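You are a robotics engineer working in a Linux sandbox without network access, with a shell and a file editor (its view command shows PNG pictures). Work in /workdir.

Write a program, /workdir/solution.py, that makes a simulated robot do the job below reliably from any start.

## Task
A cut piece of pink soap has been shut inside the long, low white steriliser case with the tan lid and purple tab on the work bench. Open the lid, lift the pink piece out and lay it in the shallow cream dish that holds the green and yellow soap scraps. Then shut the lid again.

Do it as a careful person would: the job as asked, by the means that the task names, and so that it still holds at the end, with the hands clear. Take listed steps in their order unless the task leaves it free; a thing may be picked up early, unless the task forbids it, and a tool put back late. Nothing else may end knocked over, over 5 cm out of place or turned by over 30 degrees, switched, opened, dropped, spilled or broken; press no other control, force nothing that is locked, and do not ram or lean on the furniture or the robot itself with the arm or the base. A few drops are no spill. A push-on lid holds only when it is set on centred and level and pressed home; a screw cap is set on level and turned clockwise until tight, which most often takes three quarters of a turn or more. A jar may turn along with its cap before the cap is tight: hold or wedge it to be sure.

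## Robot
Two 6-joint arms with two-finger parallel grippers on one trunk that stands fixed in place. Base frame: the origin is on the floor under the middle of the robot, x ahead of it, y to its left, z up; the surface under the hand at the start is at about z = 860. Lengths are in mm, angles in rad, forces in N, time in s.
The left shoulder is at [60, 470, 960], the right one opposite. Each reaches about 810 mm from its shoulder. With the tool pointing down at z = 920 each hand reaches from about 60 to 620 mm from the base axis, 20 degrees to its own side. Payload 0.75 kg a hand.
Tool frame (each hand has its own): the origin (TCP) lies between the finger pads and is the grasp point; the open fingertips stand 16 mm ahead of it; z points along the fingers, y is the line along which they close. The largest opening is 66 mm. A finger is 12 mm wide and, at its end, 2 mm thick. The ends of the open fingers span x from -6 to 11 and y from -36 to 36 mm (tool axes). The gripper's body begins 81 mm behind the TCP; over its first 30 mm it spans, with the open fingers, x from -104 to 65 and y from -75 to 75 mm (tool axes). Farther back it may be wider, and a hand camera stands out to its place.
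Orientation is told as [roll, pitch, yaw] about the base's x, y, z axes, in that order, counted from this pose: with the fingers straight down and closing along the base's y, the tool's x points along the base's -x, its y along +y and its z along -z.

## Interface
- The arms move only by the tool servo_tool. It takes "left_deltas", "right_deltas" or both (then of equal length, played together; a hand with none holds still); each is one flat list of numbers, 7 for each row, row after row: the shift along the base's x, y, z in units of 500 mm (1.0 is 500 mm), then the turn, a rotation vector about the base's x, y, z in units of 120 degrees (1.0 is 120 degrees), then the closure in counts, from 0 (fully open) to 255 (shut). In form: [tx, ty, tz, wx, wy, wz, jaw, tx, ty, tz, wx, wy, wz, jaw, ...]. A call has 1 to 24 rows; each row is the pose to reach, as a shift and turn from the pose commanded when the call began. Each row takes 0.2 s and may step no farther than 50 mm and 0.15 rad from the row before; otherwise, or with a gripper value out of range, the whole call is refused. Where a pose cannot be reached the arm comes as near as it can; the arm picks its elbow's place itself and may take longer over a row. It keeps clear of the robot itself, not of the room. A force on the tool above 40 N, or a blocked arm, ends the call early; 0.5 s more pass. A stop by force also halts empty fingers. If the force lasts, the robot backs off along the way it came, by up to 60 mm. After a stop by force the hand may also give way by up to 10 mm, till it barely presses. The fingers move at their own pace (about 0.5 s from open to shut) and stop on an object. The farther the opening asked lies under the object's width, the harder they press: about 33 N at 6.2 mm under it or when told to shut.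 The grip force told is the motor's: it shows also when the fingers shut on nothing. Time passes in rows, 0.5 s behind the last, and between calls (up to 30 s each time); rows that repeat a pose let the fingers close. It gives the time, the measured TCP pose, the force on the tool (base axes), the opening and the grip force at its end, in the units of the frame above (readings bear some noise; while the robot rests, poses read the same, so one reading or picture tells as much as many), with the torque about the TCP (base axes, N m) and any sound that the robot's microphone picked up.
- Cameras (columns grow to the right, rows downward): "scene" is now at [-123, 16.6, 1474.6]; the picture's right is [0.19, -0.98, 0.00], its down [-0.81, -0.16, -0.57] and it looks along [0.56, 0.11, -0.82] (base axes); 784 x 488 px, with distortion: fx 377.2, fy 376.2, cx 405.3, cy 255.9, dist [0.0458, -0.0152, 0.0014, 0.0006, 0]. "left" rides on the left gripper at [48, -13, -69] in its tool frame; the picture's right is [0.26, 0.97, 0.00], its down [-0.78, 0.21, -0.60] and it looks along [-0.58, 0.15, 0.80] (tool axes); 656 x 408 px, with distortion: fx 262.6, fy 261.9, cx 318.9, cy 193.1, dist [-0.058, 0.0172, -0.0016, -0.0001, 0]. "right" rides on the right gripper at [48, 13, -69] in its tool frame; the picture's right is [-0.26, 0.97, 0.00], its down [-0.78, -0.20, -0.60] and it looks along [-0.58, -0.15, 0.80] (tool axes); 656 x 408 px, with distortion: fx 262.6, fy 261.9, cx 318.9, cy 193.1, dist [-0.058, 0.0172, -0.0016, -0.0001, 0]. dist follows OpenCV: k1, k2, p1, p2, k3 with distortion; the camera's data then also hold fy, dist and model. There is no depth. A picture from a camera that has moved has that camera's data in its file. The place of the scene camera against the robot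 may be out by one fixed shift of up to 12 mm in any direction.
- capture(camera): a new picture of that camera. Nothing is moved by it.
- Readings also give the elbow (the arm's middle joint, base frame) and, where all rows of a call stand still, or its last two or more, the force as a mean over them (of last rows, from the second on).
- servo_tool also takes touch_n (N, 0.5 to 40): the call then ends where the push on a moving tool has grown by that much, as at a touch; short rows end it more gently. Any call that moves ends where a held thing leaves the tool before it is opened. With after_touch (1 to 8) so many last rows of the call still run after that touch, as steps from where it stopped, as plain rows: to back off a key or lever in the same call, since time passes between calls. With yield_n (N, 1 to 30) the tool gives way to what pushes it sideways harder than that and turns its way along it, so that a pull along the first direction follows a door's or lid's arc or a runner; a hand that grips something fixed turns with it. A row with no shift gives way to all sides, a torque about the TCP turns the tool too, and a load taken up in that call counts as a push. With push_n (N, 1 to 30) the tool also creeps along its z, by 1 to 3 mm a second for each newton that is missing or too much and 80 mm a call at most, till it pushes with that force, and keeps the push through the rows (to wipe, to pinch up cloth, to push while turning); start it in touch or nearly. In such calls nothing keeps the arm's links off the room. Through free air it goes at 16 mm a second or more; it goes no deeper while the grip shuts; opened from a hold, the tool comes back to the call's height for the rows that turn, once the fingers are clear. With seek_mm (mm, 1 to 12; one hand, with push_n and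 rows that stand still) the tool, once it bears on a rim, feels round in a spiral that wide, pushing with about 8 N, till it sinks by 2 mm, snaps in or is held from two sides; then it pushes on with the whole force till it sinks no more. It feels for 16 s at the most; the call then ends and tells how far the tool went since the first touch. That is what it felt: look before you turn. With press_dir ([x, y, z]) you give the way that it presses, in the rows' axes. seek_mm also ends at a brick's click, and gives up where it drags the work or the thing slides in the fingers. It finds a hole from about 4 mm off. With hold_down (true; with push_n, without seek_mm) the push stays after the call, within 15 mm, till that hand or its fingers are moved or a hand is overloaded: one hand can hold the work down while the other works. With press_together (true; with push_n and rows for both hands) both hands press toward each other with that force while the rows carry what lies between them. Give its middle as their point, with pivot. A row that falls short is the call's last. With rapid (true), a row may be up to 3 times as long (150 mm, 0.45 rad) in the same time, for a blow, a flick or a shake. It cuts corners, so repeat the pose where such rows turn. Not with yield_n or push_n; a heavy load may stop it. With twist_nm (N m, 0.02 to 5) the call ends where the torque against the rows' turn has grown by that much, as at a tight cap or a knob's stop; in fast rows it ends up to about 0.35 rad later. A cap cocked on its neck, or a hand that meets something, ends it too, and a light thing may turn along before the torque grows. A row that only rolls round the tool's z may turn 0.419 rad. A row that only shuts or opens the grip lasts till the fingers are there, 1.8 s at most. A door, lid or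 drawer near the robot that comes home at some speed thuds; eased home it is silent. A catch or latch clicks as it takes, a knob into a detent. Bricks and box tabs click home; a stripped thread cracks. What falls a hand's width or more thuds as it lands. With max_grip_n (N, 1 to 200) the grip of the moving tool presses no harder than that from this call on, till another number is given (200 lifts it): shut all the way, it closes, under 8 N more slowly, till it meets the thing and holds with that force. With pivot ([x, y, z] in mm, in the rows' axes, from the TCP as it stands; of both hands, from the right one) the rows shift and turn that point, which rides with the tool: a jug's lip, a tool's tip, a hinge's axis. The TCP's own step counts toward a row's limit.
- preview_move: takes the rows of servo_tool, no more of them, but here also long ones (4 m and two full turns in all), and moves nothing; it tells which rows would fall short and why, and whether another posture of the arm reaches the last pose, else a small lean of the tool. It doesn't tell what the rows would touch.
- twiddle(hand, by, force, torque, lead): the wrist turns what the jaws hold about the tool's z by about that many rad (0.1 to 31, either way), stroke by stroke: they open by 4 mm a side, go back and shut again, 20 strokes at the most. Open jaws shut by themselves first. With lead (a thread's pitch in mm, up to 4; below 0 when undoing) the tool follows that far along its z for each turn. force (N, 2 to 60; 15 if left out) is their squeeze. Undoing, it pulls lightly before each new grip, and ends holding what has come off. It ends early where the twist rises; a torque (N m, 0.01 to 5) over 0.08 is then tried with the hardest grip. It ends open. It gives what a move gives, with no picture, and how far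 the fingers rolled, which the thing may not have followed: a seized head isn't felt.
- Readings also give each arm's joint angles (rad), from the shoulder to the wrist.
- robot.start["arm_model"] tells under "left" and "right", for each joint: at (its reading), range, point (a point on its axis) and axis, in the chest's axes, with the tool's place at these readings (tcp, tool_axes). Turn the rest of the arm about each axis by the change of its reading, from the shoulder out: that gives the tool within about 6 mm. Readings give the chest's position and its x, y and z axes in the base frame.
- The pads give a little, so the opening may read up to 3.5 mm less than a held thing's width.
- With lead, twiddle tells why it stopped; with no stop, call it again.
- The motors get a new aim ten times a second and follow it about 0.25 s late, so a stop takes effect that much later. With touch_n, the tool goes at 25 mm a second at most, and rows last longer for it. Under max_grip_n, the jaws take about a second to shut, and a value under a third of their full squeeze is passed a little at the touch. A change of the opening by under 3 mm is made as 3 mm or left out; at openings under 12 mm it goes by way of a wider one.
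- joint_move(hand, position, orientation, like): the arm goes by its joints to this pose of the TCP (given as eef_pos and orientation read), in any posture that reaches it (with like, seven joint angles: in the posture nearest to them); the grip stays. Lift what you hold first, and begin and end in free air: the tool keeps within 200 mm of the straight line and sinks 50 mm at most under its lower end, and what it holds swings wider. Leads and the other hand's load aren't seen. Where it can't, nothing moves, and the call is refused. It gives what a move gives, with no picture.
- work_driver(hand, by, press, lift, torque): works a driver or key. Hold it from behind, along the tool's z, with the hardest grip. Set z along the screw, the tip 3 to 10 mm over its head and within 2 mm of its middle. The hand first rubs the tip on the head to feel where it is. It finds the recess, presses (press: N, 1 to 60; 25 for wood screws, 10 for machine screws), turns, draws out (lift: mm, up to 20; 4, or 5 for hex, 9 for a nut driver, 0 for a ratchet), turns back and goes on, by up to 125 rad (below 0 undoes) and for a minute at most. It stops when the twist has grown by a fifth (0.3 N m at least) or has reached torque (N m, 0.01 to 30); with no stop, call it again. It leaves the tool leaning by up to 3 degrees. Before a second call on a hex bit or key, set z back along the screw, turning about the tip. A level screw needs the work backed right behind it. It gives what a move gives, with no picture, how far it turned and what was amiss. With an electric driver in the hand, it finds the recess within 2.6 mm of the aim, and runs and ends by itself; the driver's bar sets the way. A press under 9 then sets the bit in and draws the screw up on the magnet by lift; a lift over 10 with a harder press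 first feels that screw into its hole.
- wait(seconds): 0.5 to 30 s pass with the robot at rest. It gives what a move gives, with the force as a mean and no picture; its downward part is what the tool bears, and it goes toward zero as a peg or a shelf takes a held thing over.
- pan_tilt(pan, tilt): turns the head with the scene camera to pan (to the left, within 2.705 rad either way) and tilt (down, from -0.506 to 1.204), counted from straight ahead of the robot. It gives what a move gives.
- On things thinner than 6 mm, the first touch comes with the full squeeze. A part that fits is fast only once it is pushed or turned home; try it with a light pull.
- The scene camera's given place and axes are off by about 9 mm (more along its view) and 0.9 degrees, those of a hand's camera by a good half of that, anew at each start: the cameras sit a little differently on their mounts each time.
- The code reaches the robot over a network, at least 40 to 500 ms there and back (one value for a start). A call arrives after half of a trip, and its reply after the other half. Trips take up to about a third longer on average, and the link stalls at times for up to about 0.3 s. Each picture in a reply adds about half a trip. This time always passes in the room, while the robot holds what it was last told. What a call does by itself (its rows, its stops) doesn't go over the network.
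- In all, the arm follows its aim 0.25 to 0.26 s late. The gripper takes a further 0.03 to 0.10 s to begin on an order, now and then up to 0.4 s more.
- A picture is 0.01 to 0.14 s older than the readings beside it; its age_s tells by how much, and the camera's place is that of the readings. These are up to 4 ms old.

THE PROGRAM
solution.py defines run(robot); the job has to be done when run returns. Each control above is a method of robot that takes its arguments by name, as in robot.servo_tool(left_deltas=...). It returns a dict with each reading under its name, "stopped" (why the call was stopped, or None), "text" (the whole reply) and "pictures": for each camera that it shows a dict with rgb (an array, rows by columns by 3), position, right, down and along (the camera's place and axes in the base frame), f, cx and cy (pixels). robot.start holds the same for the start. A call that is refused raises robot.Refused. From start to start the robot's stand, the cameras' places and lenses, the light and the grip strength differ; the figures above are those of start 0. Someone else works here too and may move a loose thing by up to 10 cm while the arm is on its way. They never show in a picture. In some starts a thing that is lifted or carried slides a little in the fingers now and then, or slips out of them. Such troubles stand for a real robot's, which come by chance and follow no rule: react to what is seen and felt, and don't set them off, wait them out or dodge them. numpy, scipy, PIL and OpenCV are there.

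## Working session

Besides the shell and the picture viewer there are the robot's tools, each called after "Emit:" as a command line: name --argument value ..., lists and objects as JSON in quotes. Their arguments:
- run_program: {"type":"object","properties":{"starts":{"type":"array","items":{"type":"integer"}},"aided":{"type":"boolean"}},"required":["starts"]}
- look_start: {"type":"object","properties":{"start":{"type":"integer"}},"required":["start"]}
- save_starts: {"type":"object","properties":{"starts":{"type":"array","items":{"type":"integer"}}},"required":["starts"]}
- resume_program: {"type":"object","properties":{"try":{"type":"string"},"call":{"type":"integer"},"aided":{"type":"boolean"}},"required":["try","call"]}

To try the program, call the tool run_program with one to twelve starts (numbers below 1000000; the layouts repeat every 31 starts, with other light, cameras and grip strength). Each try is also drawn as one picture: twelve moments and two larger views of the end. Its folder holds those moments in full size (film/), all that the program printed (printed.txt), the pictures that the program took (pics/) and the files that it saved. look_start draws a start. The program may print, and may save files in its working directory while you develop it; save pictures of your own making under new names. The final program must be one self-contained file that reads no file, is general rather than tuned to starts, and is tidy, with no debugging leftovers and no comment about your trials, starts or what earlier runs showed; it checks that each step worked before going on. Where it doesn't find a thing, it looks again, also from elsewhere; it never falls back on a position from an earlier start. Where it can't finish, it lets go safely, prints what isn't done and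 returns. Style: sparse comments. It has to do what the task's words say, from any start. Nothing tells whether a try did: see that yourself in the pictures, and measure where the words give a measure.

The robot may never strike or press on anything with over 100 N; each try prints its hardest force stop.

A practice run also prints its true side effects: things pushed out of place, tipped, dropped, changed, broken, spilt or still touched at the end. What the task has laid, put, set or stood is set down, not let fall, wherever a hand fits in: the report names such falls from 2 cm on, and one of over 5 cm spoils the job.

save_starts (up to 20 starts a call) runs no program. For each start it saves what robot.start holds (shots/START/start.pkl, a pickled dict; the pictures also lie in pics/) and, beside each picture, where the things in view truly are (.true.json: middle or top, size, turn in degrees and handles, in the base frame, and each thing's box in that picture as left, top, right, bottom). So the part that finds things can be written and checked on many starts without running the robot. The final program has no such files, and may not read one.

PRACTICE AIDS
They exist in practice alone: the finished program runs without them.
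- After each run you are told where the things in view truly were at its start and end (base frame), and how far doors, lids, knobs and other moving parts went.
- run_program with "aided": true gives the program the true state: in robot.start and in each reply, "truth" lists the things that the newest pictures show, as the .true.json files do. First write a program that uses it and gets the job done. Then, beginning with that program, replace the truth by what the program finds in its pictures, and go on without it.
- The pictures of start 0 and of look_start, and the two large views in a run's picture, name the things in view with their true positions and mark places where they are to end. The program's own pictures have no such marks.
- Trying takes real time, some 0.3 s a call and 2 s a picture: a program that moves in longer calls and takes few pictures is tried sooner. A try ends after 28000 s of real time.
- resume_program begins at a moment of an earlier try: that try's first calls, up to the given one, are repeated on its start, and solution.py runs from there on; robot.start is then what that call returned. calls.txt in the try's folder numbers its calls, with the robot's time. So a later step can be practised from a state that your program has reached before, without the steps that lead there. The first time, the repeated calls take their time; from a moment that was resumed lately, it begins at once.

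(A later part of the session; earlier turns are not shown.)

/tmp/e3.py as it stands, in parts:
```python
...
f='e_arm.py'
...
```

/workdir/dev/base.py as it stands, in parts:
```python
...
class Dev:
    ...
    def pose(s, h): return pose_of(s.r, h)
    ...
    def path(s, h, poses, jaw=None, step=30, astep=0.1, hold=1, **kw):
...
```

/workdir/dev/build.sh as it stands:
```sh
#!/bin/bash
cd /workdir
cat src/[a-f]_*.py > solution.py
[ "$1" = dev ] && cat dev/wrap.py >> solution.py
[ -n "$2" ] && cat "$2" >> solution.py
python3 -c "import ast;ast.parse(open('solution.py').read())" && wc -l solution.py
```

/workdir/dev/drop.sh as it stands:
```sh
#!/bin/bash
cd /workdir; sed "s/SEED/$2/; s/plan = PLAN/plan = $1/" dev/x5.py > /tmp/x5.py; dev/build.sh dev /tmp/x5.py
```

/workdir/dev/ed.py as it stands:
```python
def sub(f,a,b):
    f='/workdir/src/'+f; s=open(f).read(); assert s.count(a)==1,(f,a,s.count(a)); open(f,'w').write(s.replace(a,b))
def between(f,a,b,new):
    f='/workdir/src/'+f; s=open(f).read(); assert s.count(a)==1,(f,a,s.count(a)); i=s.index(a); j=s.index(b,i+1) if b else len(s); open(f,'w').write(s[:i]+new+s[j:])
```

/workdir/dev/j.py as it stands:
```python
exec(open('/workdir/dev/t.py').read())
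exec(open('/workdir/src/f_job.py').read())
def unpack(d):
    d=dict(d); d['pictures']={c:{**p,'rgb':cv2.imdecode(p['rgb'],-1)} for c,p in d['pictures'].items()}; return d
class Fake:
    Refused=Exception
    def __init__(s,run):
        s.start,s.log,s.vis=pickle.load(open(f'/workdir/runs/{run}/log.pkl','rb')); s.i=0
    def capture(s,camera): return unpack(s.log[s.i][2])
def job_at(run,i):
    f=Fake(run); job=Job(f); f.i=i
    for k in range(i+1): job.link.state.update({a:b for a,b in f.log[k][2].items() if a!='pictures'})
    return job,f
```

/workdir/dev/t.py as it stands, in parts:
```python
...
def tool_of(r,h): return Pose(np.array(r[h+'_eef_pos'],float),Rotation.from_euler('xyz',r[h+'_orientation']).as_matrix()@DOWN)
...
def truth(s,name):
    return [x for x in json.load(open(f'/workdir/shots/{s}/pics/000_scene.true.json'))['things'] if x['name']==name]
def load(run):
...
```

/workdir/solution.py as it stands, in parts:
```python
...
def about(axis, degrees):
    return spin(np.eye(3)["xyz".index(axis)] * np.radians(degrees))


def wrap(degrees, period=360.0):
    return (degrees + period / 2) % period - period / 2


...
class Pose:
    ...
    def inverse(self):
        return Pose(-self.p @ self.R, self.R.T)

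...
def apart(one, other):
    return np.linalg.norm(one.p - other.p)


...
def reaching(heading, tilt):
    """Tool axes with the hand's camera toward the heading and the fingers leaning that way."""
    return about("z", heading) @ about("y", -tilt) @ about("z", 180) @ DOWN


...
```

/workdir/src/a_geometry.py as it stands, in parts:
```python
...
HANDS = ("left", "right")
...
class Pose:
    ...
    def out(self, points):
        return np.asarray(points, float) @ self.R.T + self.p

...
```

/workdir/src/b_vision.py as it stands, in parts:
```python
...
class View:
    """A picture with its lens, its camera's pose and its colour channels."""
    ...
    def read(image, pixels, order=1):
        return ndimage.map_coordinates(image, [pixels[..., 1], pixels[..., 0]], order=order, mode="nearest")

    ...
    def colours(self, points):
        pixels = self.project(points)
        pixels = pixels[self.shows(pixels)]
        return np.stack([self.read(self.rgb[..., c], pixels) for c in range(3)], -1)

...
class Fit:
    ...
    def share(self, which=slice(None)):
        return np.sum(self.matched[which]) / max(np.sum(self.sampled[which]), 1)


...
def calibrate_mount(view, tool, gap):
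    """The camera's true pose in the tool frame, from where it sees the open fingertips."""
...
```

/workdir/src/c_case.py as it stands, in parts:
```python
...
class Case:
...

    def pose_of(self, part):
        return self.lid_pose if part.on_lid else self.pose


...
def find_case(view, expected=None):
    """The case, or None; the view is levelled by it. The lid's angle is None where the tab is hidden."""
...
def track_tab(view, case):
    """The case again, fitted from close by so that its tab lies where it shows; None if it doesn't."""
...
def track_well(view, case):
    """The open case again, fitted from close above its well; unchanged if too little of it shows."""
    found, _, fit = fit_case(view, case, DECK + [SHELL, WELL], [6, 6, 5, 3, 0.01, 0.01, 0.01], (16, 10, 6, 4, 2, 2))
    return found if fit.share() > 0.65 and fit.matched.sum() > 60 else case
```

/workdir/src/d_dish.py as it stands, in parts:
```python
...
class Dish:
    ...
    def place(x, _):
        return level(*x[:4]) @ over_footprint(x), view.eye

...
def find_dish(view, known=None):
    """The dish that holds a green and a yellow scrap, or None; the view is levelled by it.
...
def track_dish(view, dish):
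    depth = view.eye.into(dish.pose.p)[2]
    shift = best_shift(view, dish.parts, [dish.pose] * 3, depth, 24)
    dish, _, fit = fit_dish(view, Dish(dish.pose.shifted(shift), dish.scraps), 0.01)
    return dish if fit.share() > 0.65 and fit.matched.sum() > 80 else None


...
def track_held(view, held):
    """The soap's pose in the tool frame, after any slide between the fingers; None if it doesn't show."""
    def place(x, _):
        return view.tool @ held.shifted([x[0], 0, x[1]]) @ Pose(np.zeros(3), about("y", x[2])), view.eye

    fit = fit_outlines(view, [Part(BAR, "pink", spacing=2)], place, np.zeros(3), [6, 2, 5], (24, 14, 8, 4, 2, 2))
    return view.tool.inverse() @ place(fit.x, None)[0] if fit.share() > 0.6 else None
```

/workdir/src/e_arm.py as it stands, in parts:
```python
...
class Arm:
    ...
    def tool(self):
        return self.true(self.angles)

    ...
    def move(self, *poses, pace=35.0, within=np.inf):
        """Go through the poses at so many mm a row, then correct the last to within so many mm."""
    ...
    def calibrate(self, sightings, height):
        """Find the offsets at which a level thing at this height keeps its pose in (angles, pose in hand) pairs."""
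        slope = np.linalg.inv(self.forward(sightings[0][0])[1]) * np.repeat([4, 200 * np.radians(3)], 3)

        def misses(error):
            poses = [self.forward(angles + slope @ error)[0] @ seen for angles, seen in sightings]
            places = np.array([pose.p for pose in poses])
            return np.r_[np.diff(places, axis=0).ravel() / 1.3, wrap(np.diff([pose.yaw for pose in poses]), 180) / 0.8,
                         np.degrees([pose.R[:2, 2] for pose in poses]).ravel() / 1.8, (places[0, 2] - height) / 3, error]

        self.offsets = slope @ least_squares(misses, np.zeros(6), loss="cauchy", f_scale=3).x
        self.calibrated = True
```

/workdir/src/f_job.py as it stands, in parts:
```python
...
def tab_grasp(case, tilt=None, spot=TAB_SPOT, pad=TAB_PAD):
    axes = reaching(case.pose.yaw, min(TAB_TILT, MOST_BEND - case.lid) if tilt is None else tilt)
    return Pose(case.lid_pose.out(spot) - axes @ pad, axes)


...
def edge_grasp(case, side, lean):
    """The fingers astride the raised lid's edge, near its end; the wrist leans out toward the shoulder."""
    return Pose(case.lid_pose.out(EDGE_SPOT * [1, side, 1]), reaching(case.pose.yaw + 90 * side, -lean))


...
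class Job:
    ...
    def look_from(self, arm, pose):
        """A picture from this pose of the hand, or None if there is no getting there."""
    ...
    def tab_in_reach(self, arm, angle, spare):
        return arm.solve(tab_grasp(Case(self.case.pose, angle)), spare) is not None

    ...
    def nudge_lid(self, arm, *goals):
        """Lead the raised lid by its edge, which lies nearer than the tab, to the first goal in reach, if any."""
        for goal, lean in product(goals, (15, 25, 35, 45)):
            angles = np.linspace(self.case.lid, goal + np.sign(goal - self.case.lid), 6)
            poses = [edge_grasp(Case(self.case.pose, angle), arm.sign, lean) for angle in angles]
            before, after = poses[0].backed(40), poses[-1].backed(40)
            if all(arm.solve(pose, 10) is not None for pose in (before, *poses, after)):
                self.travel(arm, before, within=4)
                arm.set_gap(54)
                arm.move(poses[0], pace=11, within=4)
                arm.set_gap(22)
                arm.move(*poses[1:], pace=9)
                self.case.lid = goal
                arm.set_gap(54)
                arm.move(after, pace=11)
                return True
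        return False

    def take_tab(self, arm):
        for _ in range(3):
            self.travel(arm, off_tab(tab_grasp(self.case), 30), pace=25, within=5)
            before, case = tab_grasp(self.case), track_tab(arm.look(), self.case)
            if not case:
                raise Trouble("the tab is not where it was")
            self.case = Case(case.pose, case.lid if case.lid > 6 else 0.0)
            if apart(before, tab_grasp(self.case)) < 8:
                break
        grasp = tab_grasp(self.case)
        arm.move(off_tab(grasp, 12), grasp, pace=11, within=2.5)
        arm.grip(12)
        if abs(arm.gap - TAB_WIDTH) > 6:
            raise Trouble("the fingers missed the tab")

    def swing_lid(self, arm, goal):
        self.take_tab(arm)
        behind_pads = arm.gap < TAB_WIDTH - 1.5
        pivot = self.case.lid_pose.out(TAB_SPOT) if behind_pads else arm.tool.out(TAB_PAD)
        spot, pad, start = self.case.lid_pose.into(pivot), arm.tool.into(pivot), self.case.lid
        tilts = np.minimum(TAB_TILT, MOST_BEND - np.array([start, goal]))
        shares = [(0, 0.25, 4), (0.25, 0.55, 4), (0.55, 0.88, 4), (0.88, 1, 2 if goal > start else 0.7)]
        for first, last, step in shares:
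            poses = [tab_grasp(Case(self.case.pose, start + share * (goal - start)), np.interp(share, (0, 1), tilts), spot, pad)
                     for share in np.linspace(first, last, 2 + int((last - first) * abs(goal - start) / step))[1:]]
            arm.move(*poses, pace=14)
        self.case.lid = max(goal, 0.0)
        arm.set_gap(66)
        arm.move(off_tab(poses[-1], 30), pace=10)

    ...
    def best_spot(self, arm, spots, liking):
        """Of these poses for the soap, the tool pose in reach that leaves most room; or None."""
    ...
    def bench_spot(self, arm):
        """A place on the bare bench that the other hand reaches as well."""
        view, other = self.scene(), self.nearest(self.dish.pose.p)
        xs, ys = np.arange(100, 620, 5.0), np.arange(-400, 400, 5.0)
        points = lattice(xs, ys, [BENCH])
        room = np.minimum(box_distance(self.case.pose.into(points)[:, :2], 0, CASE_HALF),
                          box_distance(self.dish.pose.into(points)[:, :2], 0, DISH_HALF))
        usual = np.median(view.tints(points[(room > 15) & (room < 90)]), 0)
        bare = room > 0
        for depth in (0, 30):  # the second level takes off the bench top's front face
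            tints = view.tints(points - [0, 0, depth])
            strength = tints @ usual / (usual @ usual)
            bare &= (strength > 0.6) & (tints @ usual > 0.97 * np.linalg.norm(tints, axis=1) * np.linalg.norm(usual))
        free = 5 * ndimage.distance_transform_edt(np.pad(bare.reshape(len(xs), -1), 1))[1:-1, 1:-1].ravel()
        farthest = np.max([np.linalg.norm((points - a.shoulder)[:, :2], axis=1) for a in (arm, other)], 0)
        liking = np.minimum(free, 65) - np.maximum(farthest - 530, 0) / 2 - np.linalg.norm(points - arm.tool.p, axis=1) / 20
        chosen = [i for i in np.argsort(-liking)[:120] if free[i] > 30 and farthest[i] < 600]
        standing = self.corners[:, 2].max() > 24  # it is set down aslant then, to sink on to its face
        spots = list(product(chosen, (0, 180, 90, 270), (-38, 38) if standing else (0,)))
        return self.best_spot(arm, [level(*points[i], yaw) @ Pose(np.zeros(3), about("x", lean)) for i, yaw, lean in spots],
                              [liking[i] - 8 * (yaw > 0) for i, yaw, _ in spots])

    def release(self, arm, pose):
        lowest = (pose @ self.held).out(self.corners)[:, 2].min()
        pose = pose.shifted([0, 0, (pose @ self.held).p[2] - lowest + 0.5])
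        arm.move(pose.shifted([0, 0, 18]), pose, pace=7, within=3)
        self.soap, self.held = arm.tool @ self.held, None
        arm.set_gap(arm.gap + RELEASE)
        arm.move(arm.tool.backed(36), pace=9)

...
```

View /workdir/view/z.png

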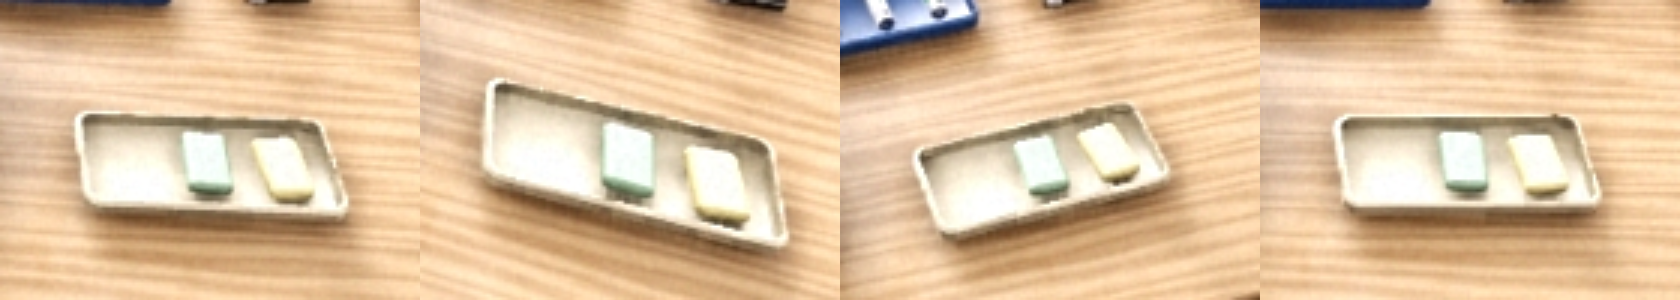

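Emit:
save_starts --starts '[200,201,202,203,204,205,206,207,208,209,210,211,212,213,214,215,216,217,218,219]'

```text
shots/200: start.pkl, pics/000_scene.true.json, pics/000_right.true.json, pics/000_left.true.json
shots/201: start.pkl, pics/000_scene.true.json, pics/000_right.true.json, pics/000_left.true.json
shots/202: start.pkl, pics/000_scene.true.json, pics/000_right.true.json, pics/000_left.true.json
shots/203: start.pkl, pics/000_scene.true.json, pics/000_right.true.json, pics/000_left.true.json
shots/204: start.pkl, pics/000_scene.true.json, pics/000_right.true.json, pics/000_left.true.json
shots/205: start.pkl, pics/000_scene.true.json, pics/000_right.true.json, pics/000_left.true.json
shots/206: start.pkl, pics/000_scene.true.json, pics/000_right.true.json, pics/000_left.true.json
shots/207: start.pkl, pics/000_scene.true.json, pics/000_right.true.json, pics/000_left.true.json
shots/208: start.pkl, pics/000_scene.true.json, pics/000_right.true.json, pics/000_left.true.json
shots/209: start.pkl, pics/000_scene.true.json, pics/000_right.true.json, pics/000_left.true.json
shots/210: start.pkl, pics/000_scene.true.json, pics/000_right.true.json, pics/000_left.true.json
shots/211: start.pkl, pics/000_scene.true.json, pics/000_right.true.json, pics/000_left.true.json
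shots/212: start.pkl, pics/000_scene.true.json, pics/000_right.true.json, pics/000_left.true.json
shots/213: start.pkl, pics/000_scene.true.json, pics/000_right.true.json, pics/000_left.true.json
shots/214: start.pkl, pics/000_scene.true.json, pics/000_right.true.json, pics/000_left.true.json
shots/215: start.pkl, pics/000_scene.true.json, pics/000_right.true.json, pics/000_left.true.json
shots/216: start.pkl, pics/000_scene.true.json, pics/000_right.true.json, pics/000_left.true.json
shots/217: start.pkl, pics/000_scene.true.json, pics/000_right.true.json, pics/000_left.true.json
shots/218: start.pkl, pics/000_scene.true.json, pics/000_right.true.json, pics/000_left.true.json
shots/219: start.pkl, pics/000_scene.true.json, pics/000_right.true.json, pics/000_left.true.json
```

Emit:
save_starts --starts '[220,221,222,223,224,225,226,227,228,229,230,231,232,233,234,235,236,237,238,239]'

```text
shots/220: start.pkl, pics/000_scene.true.json, pics/000_right.true.json, pics/000_left.true.json
shots/221: start.pkl, pics/000_scene.true.json, pics/000_right.true.json, pics/000_left.true.json
shots/222: start.pkl, pics/000_scene.true.json, pics/000_right.true.json, pics/000_left.true.json
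shots/223: start.pkl, pics/000_scene.true.json, pics/000_right.true.json, pics/000_left.true.json
shots/224: start.pkl, pics/000_scene.true.json, pics/000_right.true.json, pics/000_left.true.json
shots/225: start.pkl, pics/000_scene.true.json, pics/000_right.true.json, pics/000_left.true.json
shots/226: start.pkl, pics/000_scene.true.json, pics/000_right.true.json, pics/000_left.true.json
shots/227: start.pkl, pics/000_scene.true.json, pics/000_right.true.json, pics/000_left.true.json
shots/228: start.pkl, pics/000_scene.true.json, pics/000_right.true.json, pics/000_left.true.json
shots/229: start.pkl, pics/000_scene.true.json, pics/000_right.true.json, pics/000_left.true.json
shots/230: start.pkl, pics/000_scene.true.json, pics/000_right.true.json, pics/000_left.true.json
shots/231: start.pkl, pics/000_scene.true.json, pics/000_right.true.json, pics/000_left.true.json
shots/232: start.pkl, pics/000_scene.true.json, pics/000_right.true.json, pics/000_left.true.json
shots/233: start.pkl, pics/000_scene.true.json, pics/000_right.true.json, pics/000_left.true.json
shots/234: start.pkl, pics/000_scene.true.json, pics/000_right.true.json, pics/000_left.true.json
shots/235: start.pkl, pics/000_scene.true.json, pics/000_right.true.json, pics/000_left.true.json
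shots/236: start.pkl, pics/000_scene.true.json, pics/000_right.true.json, pics/000_left.true.json
shots/237: start.pkl, pics/000_scene.true.json, pics/000_right.true.json, pics/000_left.true.json
shots/238: start.pkl, pics/000_scene.true.json, pics/000_right.true.json, pics/000_left.true.json
shots/239: start.pkl, pics/000_scene.true.json, pics/000_right.true.json, pics/000_left.true.json
```

```bash
cd /workdir && cat > dev/scenechk.py <<'E'
exec(open('/workdir/dev/j.py').read())
import os
from multiprocessing import Pool
def one(s):
    st=pickle.load(open(f'shots/{s}/start.pkl','rb')); v=View(st['pictures']['scene'])
    t=truth(s,'soap scrap dish'); c=truth(s,'uv steriliser box')
    d=find_dish(copy(v)); k=find_case(copy(v))
    sh=[round(calibrate_mount(View(st['pictures'][h]),tool_of(st,h),st[h+'_finger_gap'])[1],2) for h in HANDS]
    col=v.colours(np.array([t[0]['centre']])+[0,0,5]) if t else None
    return s,(None if not d else (d.pose.p-t[0]['centre'])[:2].round().tolist()+[np.round(x.p[:2]).tolist() for _,x in sorted(d.scraps.items())] if t else 'untrue'),bool(t),(None if not k else ((k.pose.p-c[0]['centre'])[:2].round().tolist(),k.lid and round(k.lid))),bool(c),sh
S=sorted(int(x) for x in os.listdir('shots'))
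with Pool(os.cpu_count()) as p: R=p.map(one,S)
bad=[r for r in R if r[1] is None or r[3] is None or min(r[5])<.9 or r[1]=='untrue' or abs(r[1][2][0])>4 or abs(abs(r[1][3][0])-50)>5]
print(len(R)); [print(r) for r in bad]
E
nproc; time python3 dev/scenechk.py
```

```text
2
74
(1, [3.0, -3.0, [-6.0, -2.0], [-59.0, 1.0]], True, ([5.0, 3.0], 1), True, [np.float64(0.99), np.float64(1.0)])
(23, [-2.0, 4.0, [-1.0, -2.0], [-50.0, 1.0]], True, None, True, [np.float64(0.97), np.float64(1.0)])
(224, [14.0, -4.0, [-5.0, -1.0], [-58.0, 2.0]], True, ([2.0, -0.0], 1), True, [np.float64(1.0), np.float64(1.0)])
real	1m4.097s
user	1m30.975s
sys	0m3.551s
```

```bash
cd /workdir && cat > /tmp/q.py <<'E'
exec(open('/workdir/dev/j.py').read())
import os
last=[None]
_f=fit_outlines
def fit_outlines(*a,**k):
    r=_f(*a,**k); last[0]=r; return r
for run in sorted(os.listdir('runs')):
    if not run.startswith(('017','018','019','022','023','024','025')): continue
    log,vis,dec=load(run); out=[]
    for name,a,r in vis:
        if name=='track_dish':
            track_dish(*dec(a)); f=last[0]; out.append('D%.2f(%.2f)'%(f.share(),f.share(0)))
        if name=='track_tab':
            track_tab(*dec(a)); f=last[0]; out.append('T%.2f/%d'%(f.share(0),f.matched[0]))
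        if name=='track_held':
            track_held(*dec(a)); f=last[0]; out.append('H%.2f'%(f.share()))
        if name=='track_well':
            track_well(*dec(a)); f=last[0]; out.append('W%.2f'%(f.share()))
    print(run,' '.join(out[:16]))
E
python3 /tmp/q.py
```

```text
017_start10 T1.00/109 W0.92 H0.99 H0.92 D0.91(0.99) D0.98(0.96) T0.95/123 T0.99/124
017_start11 T1.00/114 W0.97 H0.98 H0.98 D0.92(1.00) D0.99(0.98) T0.68/90
017_start7 T1.00/110 W1.00 H0.96 H0.96 D0.89(0.97) D0.97(0.94) T0.69/92
017_start9 T1.00/103 W0.99 H0.96 H0.98 D0.90(0.86) D0.97(0.95) T0.71/82
018_start12 T1.00/99 W0.98 H0.97 H0.95 D0.90(1.00) D0.98(0.97)
018_start13 T1.00/101 W0.98 H0.97 H0.99 D0.97(1.00) D0.96(0.95) T0.69/82
018_start14 T1.00/100 W0.96 H0.96 H0.99 D0.95(1.00) D0.97(0.95) T0.76/94
018_start15 T1.00/101 W1.00 H0.99 H0.96 D0.92(0.99) D0.99(0.98) T0.68/82
018_start16 T1.00/108 W0.97 H1.00 H0.99 D0.93(1.00) D0.99(0.98) T0.91/117
018_start17 T1.00/101 W0.98 H0.98 H0.99 D0.97(1.00) D0.98(0.97) T0.69/81
019_start12 T1.00/98 T0.68/79
019_start13 T1.00/101 T0.68/78
019_start14 T1.00/99 T0.68/82
022_start1038 T1.00/102 W0.96 H0.97 H0.99 D0.94(0.97) D0.99(0.98) T0.67/79
022_start137 T1.00/102 W0.98 H1.00 H0.99 D0.93(0.99) D0.99(0.99) T0.70/85
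022_start34 T1.00/104 W0.96 H1.00 H0.98 D0.91(1.00) D0.98(0.97) T0.68/82
022_start35 T1.00/98 W0.95 H1.00 H1.00 D0.94(0.99) D0.98(0.97) T0.69/81
022_start36 T1.00/101 W1.00 H1.00 H0.97 D0.93(0.95) D0.97(0.95) T0.67/81
022_start5039 T1.00/105 W0.92 H0.97 H0.81 D0.92(1.00) D0.97(0.98) T0.87/105
023_start19 T1.00/98 W0.94 W0.95 W1.00 H0.99 H0.82 D0.92(0.96) D0.98(0.96) T0.64/71
023_start21 T1.00/107 W0.98 W0.97 W1.00 H0.61 D0.99(0.99) T0.67/84
023_start22 T1.00/103 W1.00 W0.99 H0.98 D0.93(0.89) H0.97 D0.88(0.91) D0.97(0.95) T0.68/79
023_start23 T1.00/108 W0.98 W0.98 W0.97 D0.90(0.99) T0.76/97
024_start24 T1.00/105 W1.00 H0.99 H0.98 D0.12(0.16) H0.98 H0.98 H0.99 D0.94(0.91) H0.97 D0.82(0.92) D0.84(0.91) T0.68/84
024_start3 T1.00/98 W1.00 H1.00 H0.94 D0.21(0.34) H0.98 H0.93 H0.95 D0.85(0.86) H0.91 D0.66(0.89) D0.93(1.00) T0.82/96
024_start4 T1.00/114 W0.87 H0.98 H0.92 D0.20(0.23) H0.93 H0.95 H0.87 D0.76(0.83) H0.93 D0.72(0.30) D0.67(0.69) T0.66/87
024_start5 T1.00/96 W0.98 H0.97 H0.96 D0.12(0.18) H0.96 H0.94 H0.93 D0.95(0.92) H0.95 D0.69(0.32) D0.76(0.72) T0.68/77
025_start3 T1.00/99 W1.00 H1.00 H0.90 D0.15(0.06) H0.94 H0.92 D0.84(0.94) D0.84(0.85) T0.69/81
025_start4 T1.00/114 W0.87 H0.95 H0.92 D0.21(0.26) H0.89 H0.76 H0.86 H0.87 H0.88 H0.91 H0.87 H0.83 H0.91 H0.85 H0.91
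```

```bash
cd /workdir && dev/build.sh && awk 'length>120{print FILENAME":"FNR": "length": "$0}' src/*.py; python3 -m pyflakes solution.py 2>&1 | head; python3 - <<'E'
import ast,re
s=open('solution.py').read(); t=ast.parse(s)
names=set()
for n in ast.walk(t):
    if isinstance(n,(ast.FunctionDef,ast.ClassDef)): names.add(n.name)
    if isinstance(n,ast.Name) and isinstance(n.ctx,ast.Store): names.add(n.id)
    if isinstance(n,ast.Attribute) and isinstance(n.ctx,ast.Store): names.add(n.attr)
    if isinstance(n,ast.arg): names.add(n.arg)
print([n for n in names if len(re.findall(r'\b'+re.escape(n)+r'\b',s))<2])
E
grep -n "#" solution.py | cut -c1-160
```

```text
1478 solution.py
src/e_arm.py:231: 121:                          np.degrees([pose.R[:2, 2] for pose in poses]).ravel() / 1.8, (places[0, 2] - height) / 3, error]
src/f_job.py:19: 123:     knuckles = [(x, side * (gap / 2 + 3 - 0.82 * z), z) for side in (-1, 1) for x in (-6, 18) for z in range(-12, -50, -6)]
src/f_job.py:219: 122:         view = self.look_from(arm, Pose(thing.pose.p + about("z", thing.heading) @ offset, reaching(thing.heading, tilt)))
src/f_job.py:244: 123:                 near, self.case = apart(case.pose, self.case.pose) < 40, Case(case.pose, case.lid if case.lid > 6 else 0.0)
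src/f_job.py:374: 128:             poses = [tab_grasp(Case(self.case.pose, start + share * (goal - start)), np.interp(share, (0, 1), tilts), spot, pad)
src/f_job.py:500: 124:         liking = np.minimum(free, 65) - np.maximum(farthest - 530, 0) / 2 - np.linalg.norm(points - arm.tool.p, axis=1) / 20
src/f_job.py:504: 124:         return self.best_spot(arm, [level(*points[i], yaw) @ Pose(np.zeros(3), about("x", lean)) for i, yaw, lean in spots],
python3.13: No module named pyflakes
['__matmul__']
21:# The case's frame: origin in the middle of its top, x toward the hinge, z up.
41:# ---------------------------------------------------------------- geometry
133:# ---------------------------------------------------------------- vision
147:        self.doubt = 0.7  # how far the camera may lean from its given axes
479:# A bar of soap and the dish have their origin in the middle of their underside, x along their length.
488:    scraps: dict  # channel: pose in the dish's frame
643:# ---------------------------------------------------------------- arms
668:    GIVE = np.array([4.4, 6.3, 3.2]) / 1e3  # rad per N m, of the first three joints
669:    SAG = np.array([0, 41, 14, 27, 28, 0]) / 1e6  # rad per mm of the hand's lever
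670:    SLACK = np.array([1.5, 2.6, 6.2, 2.7, 3.4, 2.9]) / 1e3  # how far friction keeps a joint behind its aim
671:    LOAD_SLACK = np.array([0, 30, 0, 0, 0, 0]) / 1e6  # more of it, per mm of lever
878:# ---------------------------------------------------------------- the job
883:TAB_SPOT = np.array([-37.0, 0.0, 23.0])  # where the tab is pinched, in the lid's frame
884:TAB_PAD = np.array([0.0, 0.0, 11.5])  # the same point in the tool frame
885:EDGE_SPOT = np.array([-37.0, 80.0, 6.0])  # where the raised lid's edge is taken between the fingers
888:MOST_BEND = 112.0  # lid angle plus hand tilt at which the fingers still clear the lid's edge
927:        self.corners = BAR  # of the soap as it lies, over its level footprint
928:        self.held = None  # the soap's pose in the tool frame while it is carried
929:        self.stuck = False  # the last try at picking the soap up came to nothing
930:        self.fell = False  # the soap got to where it lies by a fall
932:        self.setbacks = 0  # in the present step
935:    # ---- moving among the things
1041:    # ---- looking
1135:        aside = ((-70, 150 * arm.sign, 190, 18), (-20, -150 * arm.sign, 210, 18))  # clear of soap in the hand
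1200:    # ---- the lid
1281:    # ---- the soap
1369:        for depth in (0, 30):  # the second level takes off the bench top's front face
1377:        standing = self.corners[:, 2].max() > 24  # it is set down aslant then, to sink on to its face
```

```bash
cd /workdir && python3 - <<'E'
import sys; sys.path.insert(0,'dev')
from ed import *
between('e_arm.py','''            places = np.array([pose.p for pose in poses])''','''        self.offsets = slope @''','''            shifts = np.diff([pose.p for pose in poses], axis=0).ravel()
            turns = wrap(np.diff([pose.yaw for pose in poses]), 180)
            leans = np.degrees([pose.R[:2, 2] for pose in poses]).ravel()
            return np.r_[shifts / 1.3, turns / 0.8, leans / 1.8, (poses[0].p[2] - height) / 3, error]

''')
sub('f_job.py','''    knuckles = [(x, side * (gap / 2 + 3 - 0.82 * z), z) for side in (-1, 1) for x in (-6, 18) for z in range(-12, -50, -6)]
''','''    knuckles = [(x, side * (gap / 2 + 3 - 0.82 * z), z)
                for side, x, z in product((-1, 1), (-6, 18), range(-12, -50, -6))]
''')
sub('f_job.py','''        view = self.look_from(arm, Pose(thing.pose.p + about("z", thing.heading) @ offset, reaching(thing.heading, tilt)))
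''','''        place = thing.pose.p + about("z", thing.heading) @ offset
        view = self.look_from(arm, Pose(place, reaching(thing.heading, tilt)))
''')
sub('f_job.py','''                near, self.case = apart(case.pose, self.case.pose) < 40, Case(case.pose, case.lid if case.lid > 6 else 0.0)
''','''                near, self.case = apart(case.pose, self.case.pose) < 40, case.settled()
''')
sub('f_job.py','''            self.case = Case(case.pose, case.lid if case.lid > 6 else 0.0)
''','''            self.case = case.settled()
''')
sub('c_case.py','''    def pose_of(self, part):''','''    def with_lid(self, angle):
        return Case(self.pose, angle)

    def settled(self):
        """A lid that seems all but shut lies on its seat."""
        return self.with_lid(self.lid if self.lid > 6 else 0.0)

    def pose_of(self, part):''')
sub('f_job.py','tab_grasp(Case(self.case.pose, angle)), spare)','tab_grasp(self.case.with_lid(angle)), spare)')
sub('f_job.py','edge_grasp(Case(self.case.pose, angle), arm.sign, lean)','edge_grasp(self.case.with_lid(angle), arm.sign, lean)')
between('f_job.py','''        shares = [(0, 0.25, 4)''','''            arm.move(*poses, pace=14)''','''        stages = [(0, 0.25, 4), (0.25, 0.55, 4), (0.55, 0.88, 4), (0.88, 1, 2 if goal > start else 0.7)]
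        for first, last, step in stages:
            shares = np.linspace(first, last, 2 + int((last - first) * abs(goal - start) / step))[1:]
            poses = [tab_grasp(self.case.with_lid(angle), tilt, spot, pad)
                     for angle, tilt in zip(start + shares * (goal - start), np.interp(shares, (0, 1), tilts))]
''')
sub('f_job.py','''        liking = np.minimum(free, 65) - np.maximum(farthest - 530, 0) / 2 - np.linalg.norm(points - arm.tool.p, axis=1) / 20
''','''        way = np.linalg.norm(points - arm.tool.p, axis=1)
        liking = np.minimum(free, 65) - np.maximum(farthest - 530, 0) / 2 - way / 20
''')
between('f_job.py','''        spots = list(product(chosen''','''    def release(''','''        options = list(product(chosen, (0, 180, 90, 270), (-38, 38) if standing else (0,)))
        spots = [Pose(points[i], about("z", yaw) @ about("x", lean)) for i, yaw, lean in options]
        return self.best_spot(arm, spots, [liking[i] - 8 * (yaw > 0) for i, yaw, _ in options])

''')
sub('d_dish.py','''    return view.tool.inverse() @ place(fit.x, None)[0] if fit.share() > 0.6 else None
''','''    return view.tool.inverse() @ place(fit.x, None)[0] if fit.share() > 0.6 else None

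''')
E
dev/build.sh; awk 'length>120{print FILENAME":"FNR": "length}' src/*.py; sed -n 640,650p solution.py; python3 - <<'E'
s=open('/workdir/solution.py').read().split('\n')
import re
for i,l in enumerate(s):
    if re.match(r'(def|class|@)',l) and not s[i-1].startswith('@') and not (s[i-1]=='' and (s[i-2]=='' or s[i-2].startswith('# ---'))): print(i,l)
E
dev/drop.sh "{('left','take_soap'):[(.4,1)],('left','lay_on_bench'):[(.1,.5)],('right','lay_in_dish'):[(.5,1)]}" a
```

```text
1491 solution.py


def track_held(view, held):
    """The soap's pose in the tool frame, after any slide between the fingers; None if it doesn't show."""
    def place(x, _):
        return view.tool @ held.shifted([x[0], 0, x[1]]) @ Pose(np.zeros(3), about("y", x[2])), view.eye

    fit = fit_outlines(view, [Part(BAR, "pink", spacing=2)], place, np.zeros(3), [6, 2, 5], (24, 14, 8, 4, 2, 2))
    return view.tool.inverse() @ place(fit.x, None)[0] if fit.share() > 0.6 else None


1595 solution.py
```

Emit:
run_program --starts '[23,4,18]' --aided true

```text
start 23: the program ran to its end; ended at 407 s after 163 calls; force stops 0; side effects: soap end was dropped, not set down; picture: runs/028_start23/film.png
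truly, at the start (base frame, mm): uv steriliser lid middle [480.0, 100.0, 939.0], turned to -0.0 degrees (shut 0.0, open 105.0); soap scrap dish middle [420.0, -170.0, 867.0], turned 90.0 degrees; uv steriliser start button middle [407.0, 25.0, 934.0], slid to -0.0 (shut 0.0, open 3.0); uv steriliser box middle [466.0, 100.0, 897.0], turned -90.0 degrees; soap scrap middle [420.0, -170.0, 868.0], turned -93.0 degrees; soap scrap middle [417.0, -220.0, 868.0], turned -85.0 degrees; uv steriliser box cord middle [580.0, 75.0, 877.0]; reading glasses middle [600.0, 300.0, 868.0], turned 98.0 degrees; rechargeable battery middle [620.0, -100.0, 870.0], turned -177.0 degrees; rechargeable battery middle [620.0, -55.0, 870.0], turned -174.0 degrees; rechargeable battery middle [620.0, -145.0, 870.0], turned -180.0 degrees
truly, at the end (base frame, mm): uv steriliser lid middle [480.0, 99.0, 939.0], turned to -0.0 degrees (shut 0.0, open 105.0); soap scrap middle [424.0, -123.0, 868.0], turned 90.0 degrees; soap scrap dish middle [420.0, -170.0, 867.0], turned 90.0 degrees; soap scrap middle [417.0, -220.0, 868.0], turned -85.0 degrees; soap scrap middle [420.0, -170.0, 868.0], turned -93.0 degrees; spent battery box middle [600.0, -440.0, 882.0], turned -94.0 degrees; nine-volt battery middle [600.0, 460.0, 868.0], turned -100.0 degrees; reading glasses middle [600.0, 300.0, 868.0], turned 98.0 degrees; uv steriliser box middle [467.0, 99.0, 897.0], turned -90.0 degrees; battery middle [590.0, -255.0, 867.0], turned 95.0 degrees; smoke detector test button middle [609.0, 609.0, 896.0], slid to -0.0 (shut 0.0, open 3.0)
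truly, parts that move: uv steriliser lid turns from 0 (shut) to 105 (open) degrees: -0 at the start, -0 to 101 on the way, -0 at the end; uv steriliser start button slides from 0 (shut) to 3 (open) mm: -0 at the start, -0 to -0 on the way, -0 at the end; smoke detector test button slides from 0 (shut) to 3 (open) mm: -0 at the start, -0 to -0 on the way, -0 at the end; bench inner left top drawer slides from 0 (shut) to 347 (open) mm: 0 at the start, 0 to 0 on the way, 0 at the end; ultrasonic cleaner start button slides from 0 (shut) to 3 (open) mm: -0 at the start, -0 to -0 on the way, -0 at the end; ultrasonic cleaner lid turns from 0 (shut) to 105 (open) degrees: -0 at the start, -0 to -0 on the way, -0 at the end; bench inner right top drawer slides from 0 (shut) to 347 (open) mm: 0 at the start, 0 to 0 on the way, 0 at the end; battery test button slides from 0 (shut) to 3 (open) mm: -0 at the start, -0 to -0 on the way, -0 at the end
DROP ('left', 'take_soap') [478.4  97.3 917.4]
While trying to lay the pink soap in the dish: the left arm was stopped: the held thing left the tool
DROP ('left', 'lay_on_bench') [420.2  58.  968.7]
While trying to lay the pink soap in the dish: the left arm was stopped: the held thing left the tool
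DROP ('right', 'lay_in_dish') [ 401.2 -119.9  955.9]
While trying to lay the pink soap in the dish: the right arm was stopped: the held thing left the tool

start 4: the program ran to its end; ended at 394 s after 156 calls; force stops 0; side effects: none; picture: runs/028_start4/film.png
truly, at the start (base frame, mm): uv steriliser lid middle [430.0, 50.0, 939.0], turned to -0.0 degrees (shut 0.0, open 105.0); soap scrap dish middle [370.0, -220.0, 867.0], turned 90.0 degrees; uv steriliser start button middle [357.0, -25.0, 934.0], slid to -0.0 (shut 0.0, open 3.0); uv steriliser box middle [416.0, 50.0, 897.0], turned -90.0 degrees; soap scrap middle [370.0, -220.0, 868.0], turned -93.0 degrees; soap scrap middle [367.0, -270.0, 868.0], turned -85.0 degrees; uv steriliser box cord middle [530.0, 25.0, 877.0]; rechargeable battery middle [570.0, -105.0, 870.0], turned -174.0 degrees; rechargeable battery middle [570.0, -150.0, 870.0], turned -177.0 degrees; battery tray middle [570.0, -150.0, 868.0], turned -90.0 degrees; rechargeable battery middle [570.0, -195.0, 870.0], turned -180.0 degrees; reading glasses middle [550.0, 250.0, 868.0], turned 98.0 degrees; battery middle [540.0, -305.0, 867.0], turned 95.0 degrees; link bracelet middle [610.0, 115.0, 865.0], turned 90.0 degrees
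truly, at the end (base frame, mm): uv steriliser lid middle [429.0, 51.0, 939.0], turned to -0.0 degrees (shut 0.0, open 105.0); soap scrap middle [374.0, -174.0, 868.0], turned 89.0 degrees; soap scrap dish middle [370.0, -220.0, 867.0], turned 90.0 degrees; soap scrap middle [367.0, -270.0, 868.0], turned -85.0 degrees; soap scrap middle [370.0, -220.0, 868.0], turned -93.0 degrees; nine-volt battery middle [550.0, 410.0, 868.0], turned -100.0 degrees; spent battery box middle [550.0, -490.0, 882.0], turned -94.0 degrees; battery middle [540.0, -305.0, 867.0], turned 95.0 degrees; smoke detector test button middle [559.0, 559.0, 896.0], slid to -0.0 (shut 0.0, open 3.0); reading glasses middle [550.0, 250.0, 868.0], turned 98.0 degrees; smoke detector middle [588.0, 554.0, 878.0], turned -100.0 degrees; smoke detector battery flap middle [608.0, 550.0, 899.0], turned to -0.0 degrees (shut 0.0, open 110.0); bench inner right top drawer middle [425.0, -440.0, 706.0], slid to 0.0 (shut 0.0, open 347.0); uv steriliser start button middle [357.0, -24.0, 934.0], slid to -0.0 (shut 0.0, open 3.0); rechargeable battery middle [570.0, -195.0, 870.0], turned -180.0 degrees; uv steriliser box middle [416.0, 51.0, 897.0], turned -90.0 degrees
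truly, parts that move: uv steriliser lid turns from 0 (shut) to 105 (open) degrees: -0 at the start, -0 to 100.3 on the way, -0 at the end; uv steriliser start button slides from 0 (shut) to 3 (open) mm: -0 at the start, -0 to -0 on the way, -0 at the end; smoke detector test button slides from 0 (shut) to 3 (open) mm: -0 at the start, -0 to -0 on the way, -0 at the end; smoke detector battery flap turns from 0 (shut) to 110 (open) degrees: -0 at the start, -0 to -0 on the way, -0 at the end; bench inner right top drawer slides from 0 (shut) to 347 (open) mm: 0 at the start, 0 to 0 on the way, 0 at the end; bench far left top drawer slides from 0 (shut) to 347 (open) mm: 0 at the start, 0 to 0 on the way, 0 at the end; ultrasonic cleaner start button slides from 0 (shut) to 3 (open) mm: -0 at the start, -0 to -0 on the way, -0 at the end; bench inner left top drawer slides from 0 (shut) to 347 (open) mm: 0 at the start, 0 to 0 on the way, 0 at the end
DROP ('left', 'take_soap') [430.1  51.9 939.2]
While trying to lay the pink soap in the dish: the left arm was stopped: the held thing left the tool
DROP ('left', 'lay_on_bench') [387.3  36.  952.7]
While trying to lay the pink soap in the dish: the left arm was stopped: the held thing left the tool
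DROP ('right', 'lay_in_dish') [ 342.  -148.4  959.4]
While trying to lay the pink soap in the dish: the right arm was stopped: the held thing left the tool

start 18: the program ran to its end; ended at 741 s after 323 calls; force stops 0; side effects: soap end on the floor; soap end was dropped, not set down; picture: runs/028_start18/film.png
truly, at the start (base frame, mm): uv steriliser lid middle [430.0, 100.0, 939.0], turned to -0.0 degrees (shut 0.0, open 105.0); soap scrap dish middle [370.0, -170.0, 867.0], turned 90.0 degrees; uv steriliser start button middle [357.0, 25.0, 934.0], slid to -0.0 (shut 0.0, open 3.0); uv steriliser box middle [416.0, 100.0, 897.0], turned -90.0 degrees; uv steriliser box cord middle [530.0, 75.0, 877.0]; spent battery box middle [550.0, -440.0, 882.0], turned -94.0 degrees; soap scrap middle [367.0, -220.0, 868.0], turned -85.0 degrees; reading glasses middle [550.0, 300.0, 868.0], turned 98.0 degrees; link bracelet middle [610.0, 165.0, 865.0], turned 90.0 degrees; soap scrap middle [370.0, -170.0, 868.0], turned -93.0 degrees; ultrasonic cleaner start button middle [675.0, 302.0, 980.0], slid to -0.0 (shut 0.0, open 3.0); battery middle [540.0, -255.0, 867.0], turned 95.0 degrees; furred tap aerator middle [625.0, 230.0, 866.0], turned 90.0 degrees; baby soother middle [610.0, 35.0, 878.0], turned 110.0 degrees; uv steriliser box plug middle [640.0, 60.0, 881.0], turned -89.0 degrees
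truly, at the end (base frame, mm): uv steriliser lid middle [430.0, 100.0, 939.0], turned to -0.0 degrees (shut 0.0, open 105.0); soap scrap dish middle [370.0, -170.0, 867.0], turned 90.0 degrees; soap scrap middle [367.0, -220.0, 868.0], turned -85.0 degrees; spent battery box middle [550.0, -440.0, 882.0], turned -94.0 degrees; soap scrap middle [370.0, -170.0, 868.0], turned -93.0 degrees; nine-volt battery middle [550.0, 460.0, 868.0], turned -100.0 degrees; reading glasses middle [550.0, 300.0, 868.0], turned 98.0 degrees; smoke detector test button middle [559.0, 609.0, 896.0], slid to -0.0 (shut 0.0, open 3.0); battery middle [540.0, -255.0, 867.0], turned 95.0 degrees; uv steriliser box middle [416.0, 100.0, 897.0], turned -90.0 degrees; smoke detector middle [588.0, 604.0, 878.0], turned -100.0 degrees; smoke detector battery flap middle [608.0, 600.0, 899.0], turned to -0.0 degrees (shut 0.0, open 110.0); ultrasonic cleaner start button middle [675.0, 302.0, 980.0], slid to -0.0 (shut 0.0, open 3.0); bench inner right top drawer middle [425.0, -390.0, 706.0], slid to 0.0 (shut 0.0, open 347.0); uv steriliser start button middle [357.0, 25.0, 934.0], slid to -0.0 (shut 0.0, open 3.0)
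truly, parts that move: uv steriliser lid turns from 0 (shut) to 105 (open) degrees: -0 at the start, -0 to 104.5 on the way, -0 at the end; uv steriliser start button slides from 0 (shut) to 3 (open) mm: -0 at the start, -0 to -0 on the way, -0 at the end; ultrasonic cleaner start button slides from 0 (shut) to 3 (open) mm: -0 at the start, -0 to -0 on the way, -0 at the end; smoke detector test button slides from 0 (shut) to 3 (open) mm: -0 at the start, -0 to -0 on the way, -0 at the end; smoke detector battery flap turns from 0 (shut) to 110 (open) degrees: -0 at the start, -0 to -0 on the way, -0 at the end; bench inner right top drawer slides from 0 (shut) to 347 (open) mm: 0 at the start, 0 to 0 on the way, 0 at the end; bench inner left top drawer slides from 0 (shut) to 347 (open) mm: 0 at the start, 0 to 0 on the way, 0 at the end; ultrasonic cleaner lid turns from 0 (shut) to 105 (open) degrees: -0 at the start, -0 to -0 on the way, -0 at the end
DROP ('left', 'take_soap') [436.2  98.9 941. ]
While trying to lay the pink soap in the dish: the left arm was stopped: the held thing left the tool
DROP ('left', 'lay_on_bench') [349.8  39.4 971.5]
While trying to lay the pink soap in the dish: the left arm was stopped: the held thing left the tool
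While trying to lay the pink soap in the dish: the pink soap is not to be seen
While trying to lay the pink soap in the dish: the pink soap is not to be seen
While trying to lay the pink soap in the dish: the pink soap is not to be seen
While trying to lay the pink soap in the dish: the pink soap is not to be seen
While trying to lay the pink soap in the dish: the pink soap is not to be seen
While trying to lay the pink soap in the dish: the pink soap is not to be seen
While trying to lay the pink soap in the dish: the pink soap is not to be seen
While trying to lay the pink soap in the dish: the pink soap is not to be seen
While trying to lay the pink soap in the dish: the pink soap is not to be seen
While trying to lay the pink soap in the dish: the pink soap is not to be seen
While trying to lay the pink soap in the dish: the pink soap is not to be seen
While trying to lay the pink soap in the dish: the pink soap is not to be seen
Not done: lay the pink soap in the dish.
```

```bash
cd /workdir; ls runs | tail -8; grep -n -E "track_dish|see_soap|TRUE soap scrap \[|take_soap|release" runs/028_start23/trace.txt | cut -c1-170 | tail -32; echo;  grep -n -E "track_dish|see_soap|TRUE soap scrap \[|take_soap|release" runs/028_start4/trace.txt | cut -c1-170 | tail -16
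```

```text
024_start3
024_start4
024_start5
025_start3
025_start4
028_start18
028_start23
028_start4
34:[28 ]    TRUE soap scrap [480.0, 99.0, 883.0] 90.0 0
41:[29 ] see_soap True [477.   98.9 878.4] y179.4 t0.0
47:[33 ] see_soap True [475.7  98.2 877.8] y179.4 t0.0
55:[46 ]    TRUE soap scrap [479.0, 99.0, 883.0] 91.0 0
63:[46 ] see_soap True [475.9  98.4 878.4] y0.4 t0.0
73:[58 ] see_soap True [475.7  98.7 878.5] y0.2 t0.0
78:[61 ] see_soap True [474.7  96.8 878.7] y179.9 t0.0
83:[64 165.7] take_soap [-2.5  0.  18.1] y-0.0 t5.7 29.4
84:[65 ]    TRUE soap scrap [480.0, 97.0, 955.0] 90.0 10
91:[74 ] see_soap True [484.1  91.9 878. ] y10.3 t0.0
96:[77 ] see_soap True [482.4  91.2 878.4] y10.3 t0.0
102:[82 211.5] take_soap [ 1.9  0.  19.1] y-0.1 t10.1 32.0
103:[83 ]    TRUE soap scrap [488.0, 92.0, 953.0] 99.0 171
105:[85 ]    TRUE soap scrap [332.0, 0.0, 899.0] 101.0 179
109:[88 225.1] release [319.8   0.1 878.5] y-0.0 t10.1 soap [325.6   0.  861.5] y0.0 t0.3
112:[92 ]    TRUE soap scrap [332.0, 1.0, 865.0] 101.0 180
128:[104 ] see_soap True [324.4   3.6 860.9] y11.3 t0.0
133:[107 ] see_soap True [324.7   4.1 859.1] y11.2 t0.0
137:[110 271.1] take_soap [ 2.   0.  20.2] y0.0 t14.2 29.4
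142:[119 ]    TRUE soap scrap [407.0, -123.0, 868.0] 90.0 180
145:[119 ] see_soap True [ 400.6 -120.2  863.2] y0.1 t0.0
146:[119 ]   track_dish Dish([ 414.  -167.3  858.1] y90.4 t0.0)
151:[122 ] see_soap True [ 400.7 -119.8  861.7] y0.3 t0.0
155:[125 310.0] take_soap [ 4.   0.  19.6] y-0.0 t10.2 29.4
157:[127 ]    TRUE soap scrap [423.0, -124.0, 910.0] 90.0 180
159:[127 ]   track_dish Dish([ 414.3 -167.8  856.5] y90.4 t0.0)
162:[130 321.1] release [ 410.2 -121.8  879. ] y0.4 t9.1 soap [ 417.2 -120.4  861.1] y0.7 t0.0
164:[133 ]    TRUE soap scrap [424.0, -123.0, 868.0] 90.0 180
167:[133 ] see_soap True [ 417.5 -120.4  861.1] y0.7 t0.0
168:[133 ]   track_dish Dish([ 414.7 -167.3  858. ] y90.4 t0.0)

95:[77 ]    TRUE soap scrap [441.0, 45.0, 953.0] 110.0 170
97:[79 ]    TRUE soap scrap [292.0, 10.0, 901.0] 101.0 179
101:[82 217.5] release [276.1  10.1 879. ] y-0.0 t6.2 soap [282.4  10.9 860.4] y0.0 t0.2
104:[86 ]    TRUE soap scrap [295.0, 12.0, 865.0] 101.0 180
121:[98 ] see_soap True [288.3  12.1 864.8] y11.3 t0.0
126:[101 ] see_soap True [288.1  11.3 859.7] y11.1 t0.0
130:[104 263.8] take_soap [ 3.1  0.  20.6] y0.1 t20.1 29.5
134:[113 ]    TRUE soap scrap [348.0, -148.0, 879.0] 91.0 180
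137:[113 ] see_soap True [ 343.2 -147.9  866.9] y2.4 t0.0
138:[113 ]   track_dish Dish([ 364.9 -219.6  858.4] y90.2 t0.0)
143:[116 ] see_soap True [ 342.5 -148.4  875.4] y1.6 t0.0
147:[119 300.6] take_soap [ 4.   0.  15.7] y-0.1 t10.2 29.5
150:[121 ]   track_dish Dish([ 364.7 -220.6  858.2] y90.1 t0.0)
153:[124 311.6] release [ 361.3 -174.5  878.6] y0.1 t9.1 soap [ 369.  -174.3  862.6] y-0.3 t0.2
157:[127 ] see_soap True [ 370.  -173.6  865.9] y179.5 t0.0
158:[127 ]   track_dish Dish([ 365.5 -219.4  858.6] y90.1 t0.0)
```

```bash
cd /workdir && dev/build.sh && grep -n -i -E "truth|pickle|open\(|DROP\b|BELIEF|start [0-9]" solution.py; tail -22 solution.py; cp solution.py dev/final_candidate_1.py; md5sum solution.py
```

```text
1491 solution.py
257:    drop = -ndimage.gaussian_filter1d(profile, 0.9 / step, axis=1, order=1) / step
258:    return drop * view.shows(probes)
280:            drop = edge_strength(view, part, pixels, normals, offsets)
281:            best = (drop * (1 - 0.4 * (offsets / offsets[-1]) ** 2)).argmax(1)
282:            good = (drop[np.arange(len(best)), best] > 0.02) & (best > 0) & (best < len(offsets) - 1)
353:        drop = view.read(channel, moved - 2.5 * normals) - view.read(channel, moved + 2.5 * normals)
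354:        score += (np.clip(drop, -0.1, 0.3) * view.shows(moved)).sum(1)
    def prepare(self):
        for arm in self.arms:
            self.park(arm)
        self.find_things()


def run(robot):
    job = Job(robot)
    steps = {"open the lid": job.open_lid, "lay the pink soap in the dish": job.move_soap, "shut the lid": job.shut_lid}
    undone = list(steps)
    try:
        job.prepare()
        for name, step in steps.items():
            if step():
                undone.remove(name)
            elif step == job.open_lid:
                break
        job.use(None)
    except Trouble as trouble:
        print(f"Stopping: {trouble}")
    if undone:
        print(f"Not done: {'; '.join(undone)}.")
f2c1ed02e4ef58c12a79f3c5cb4e9ef4  solution.py
```

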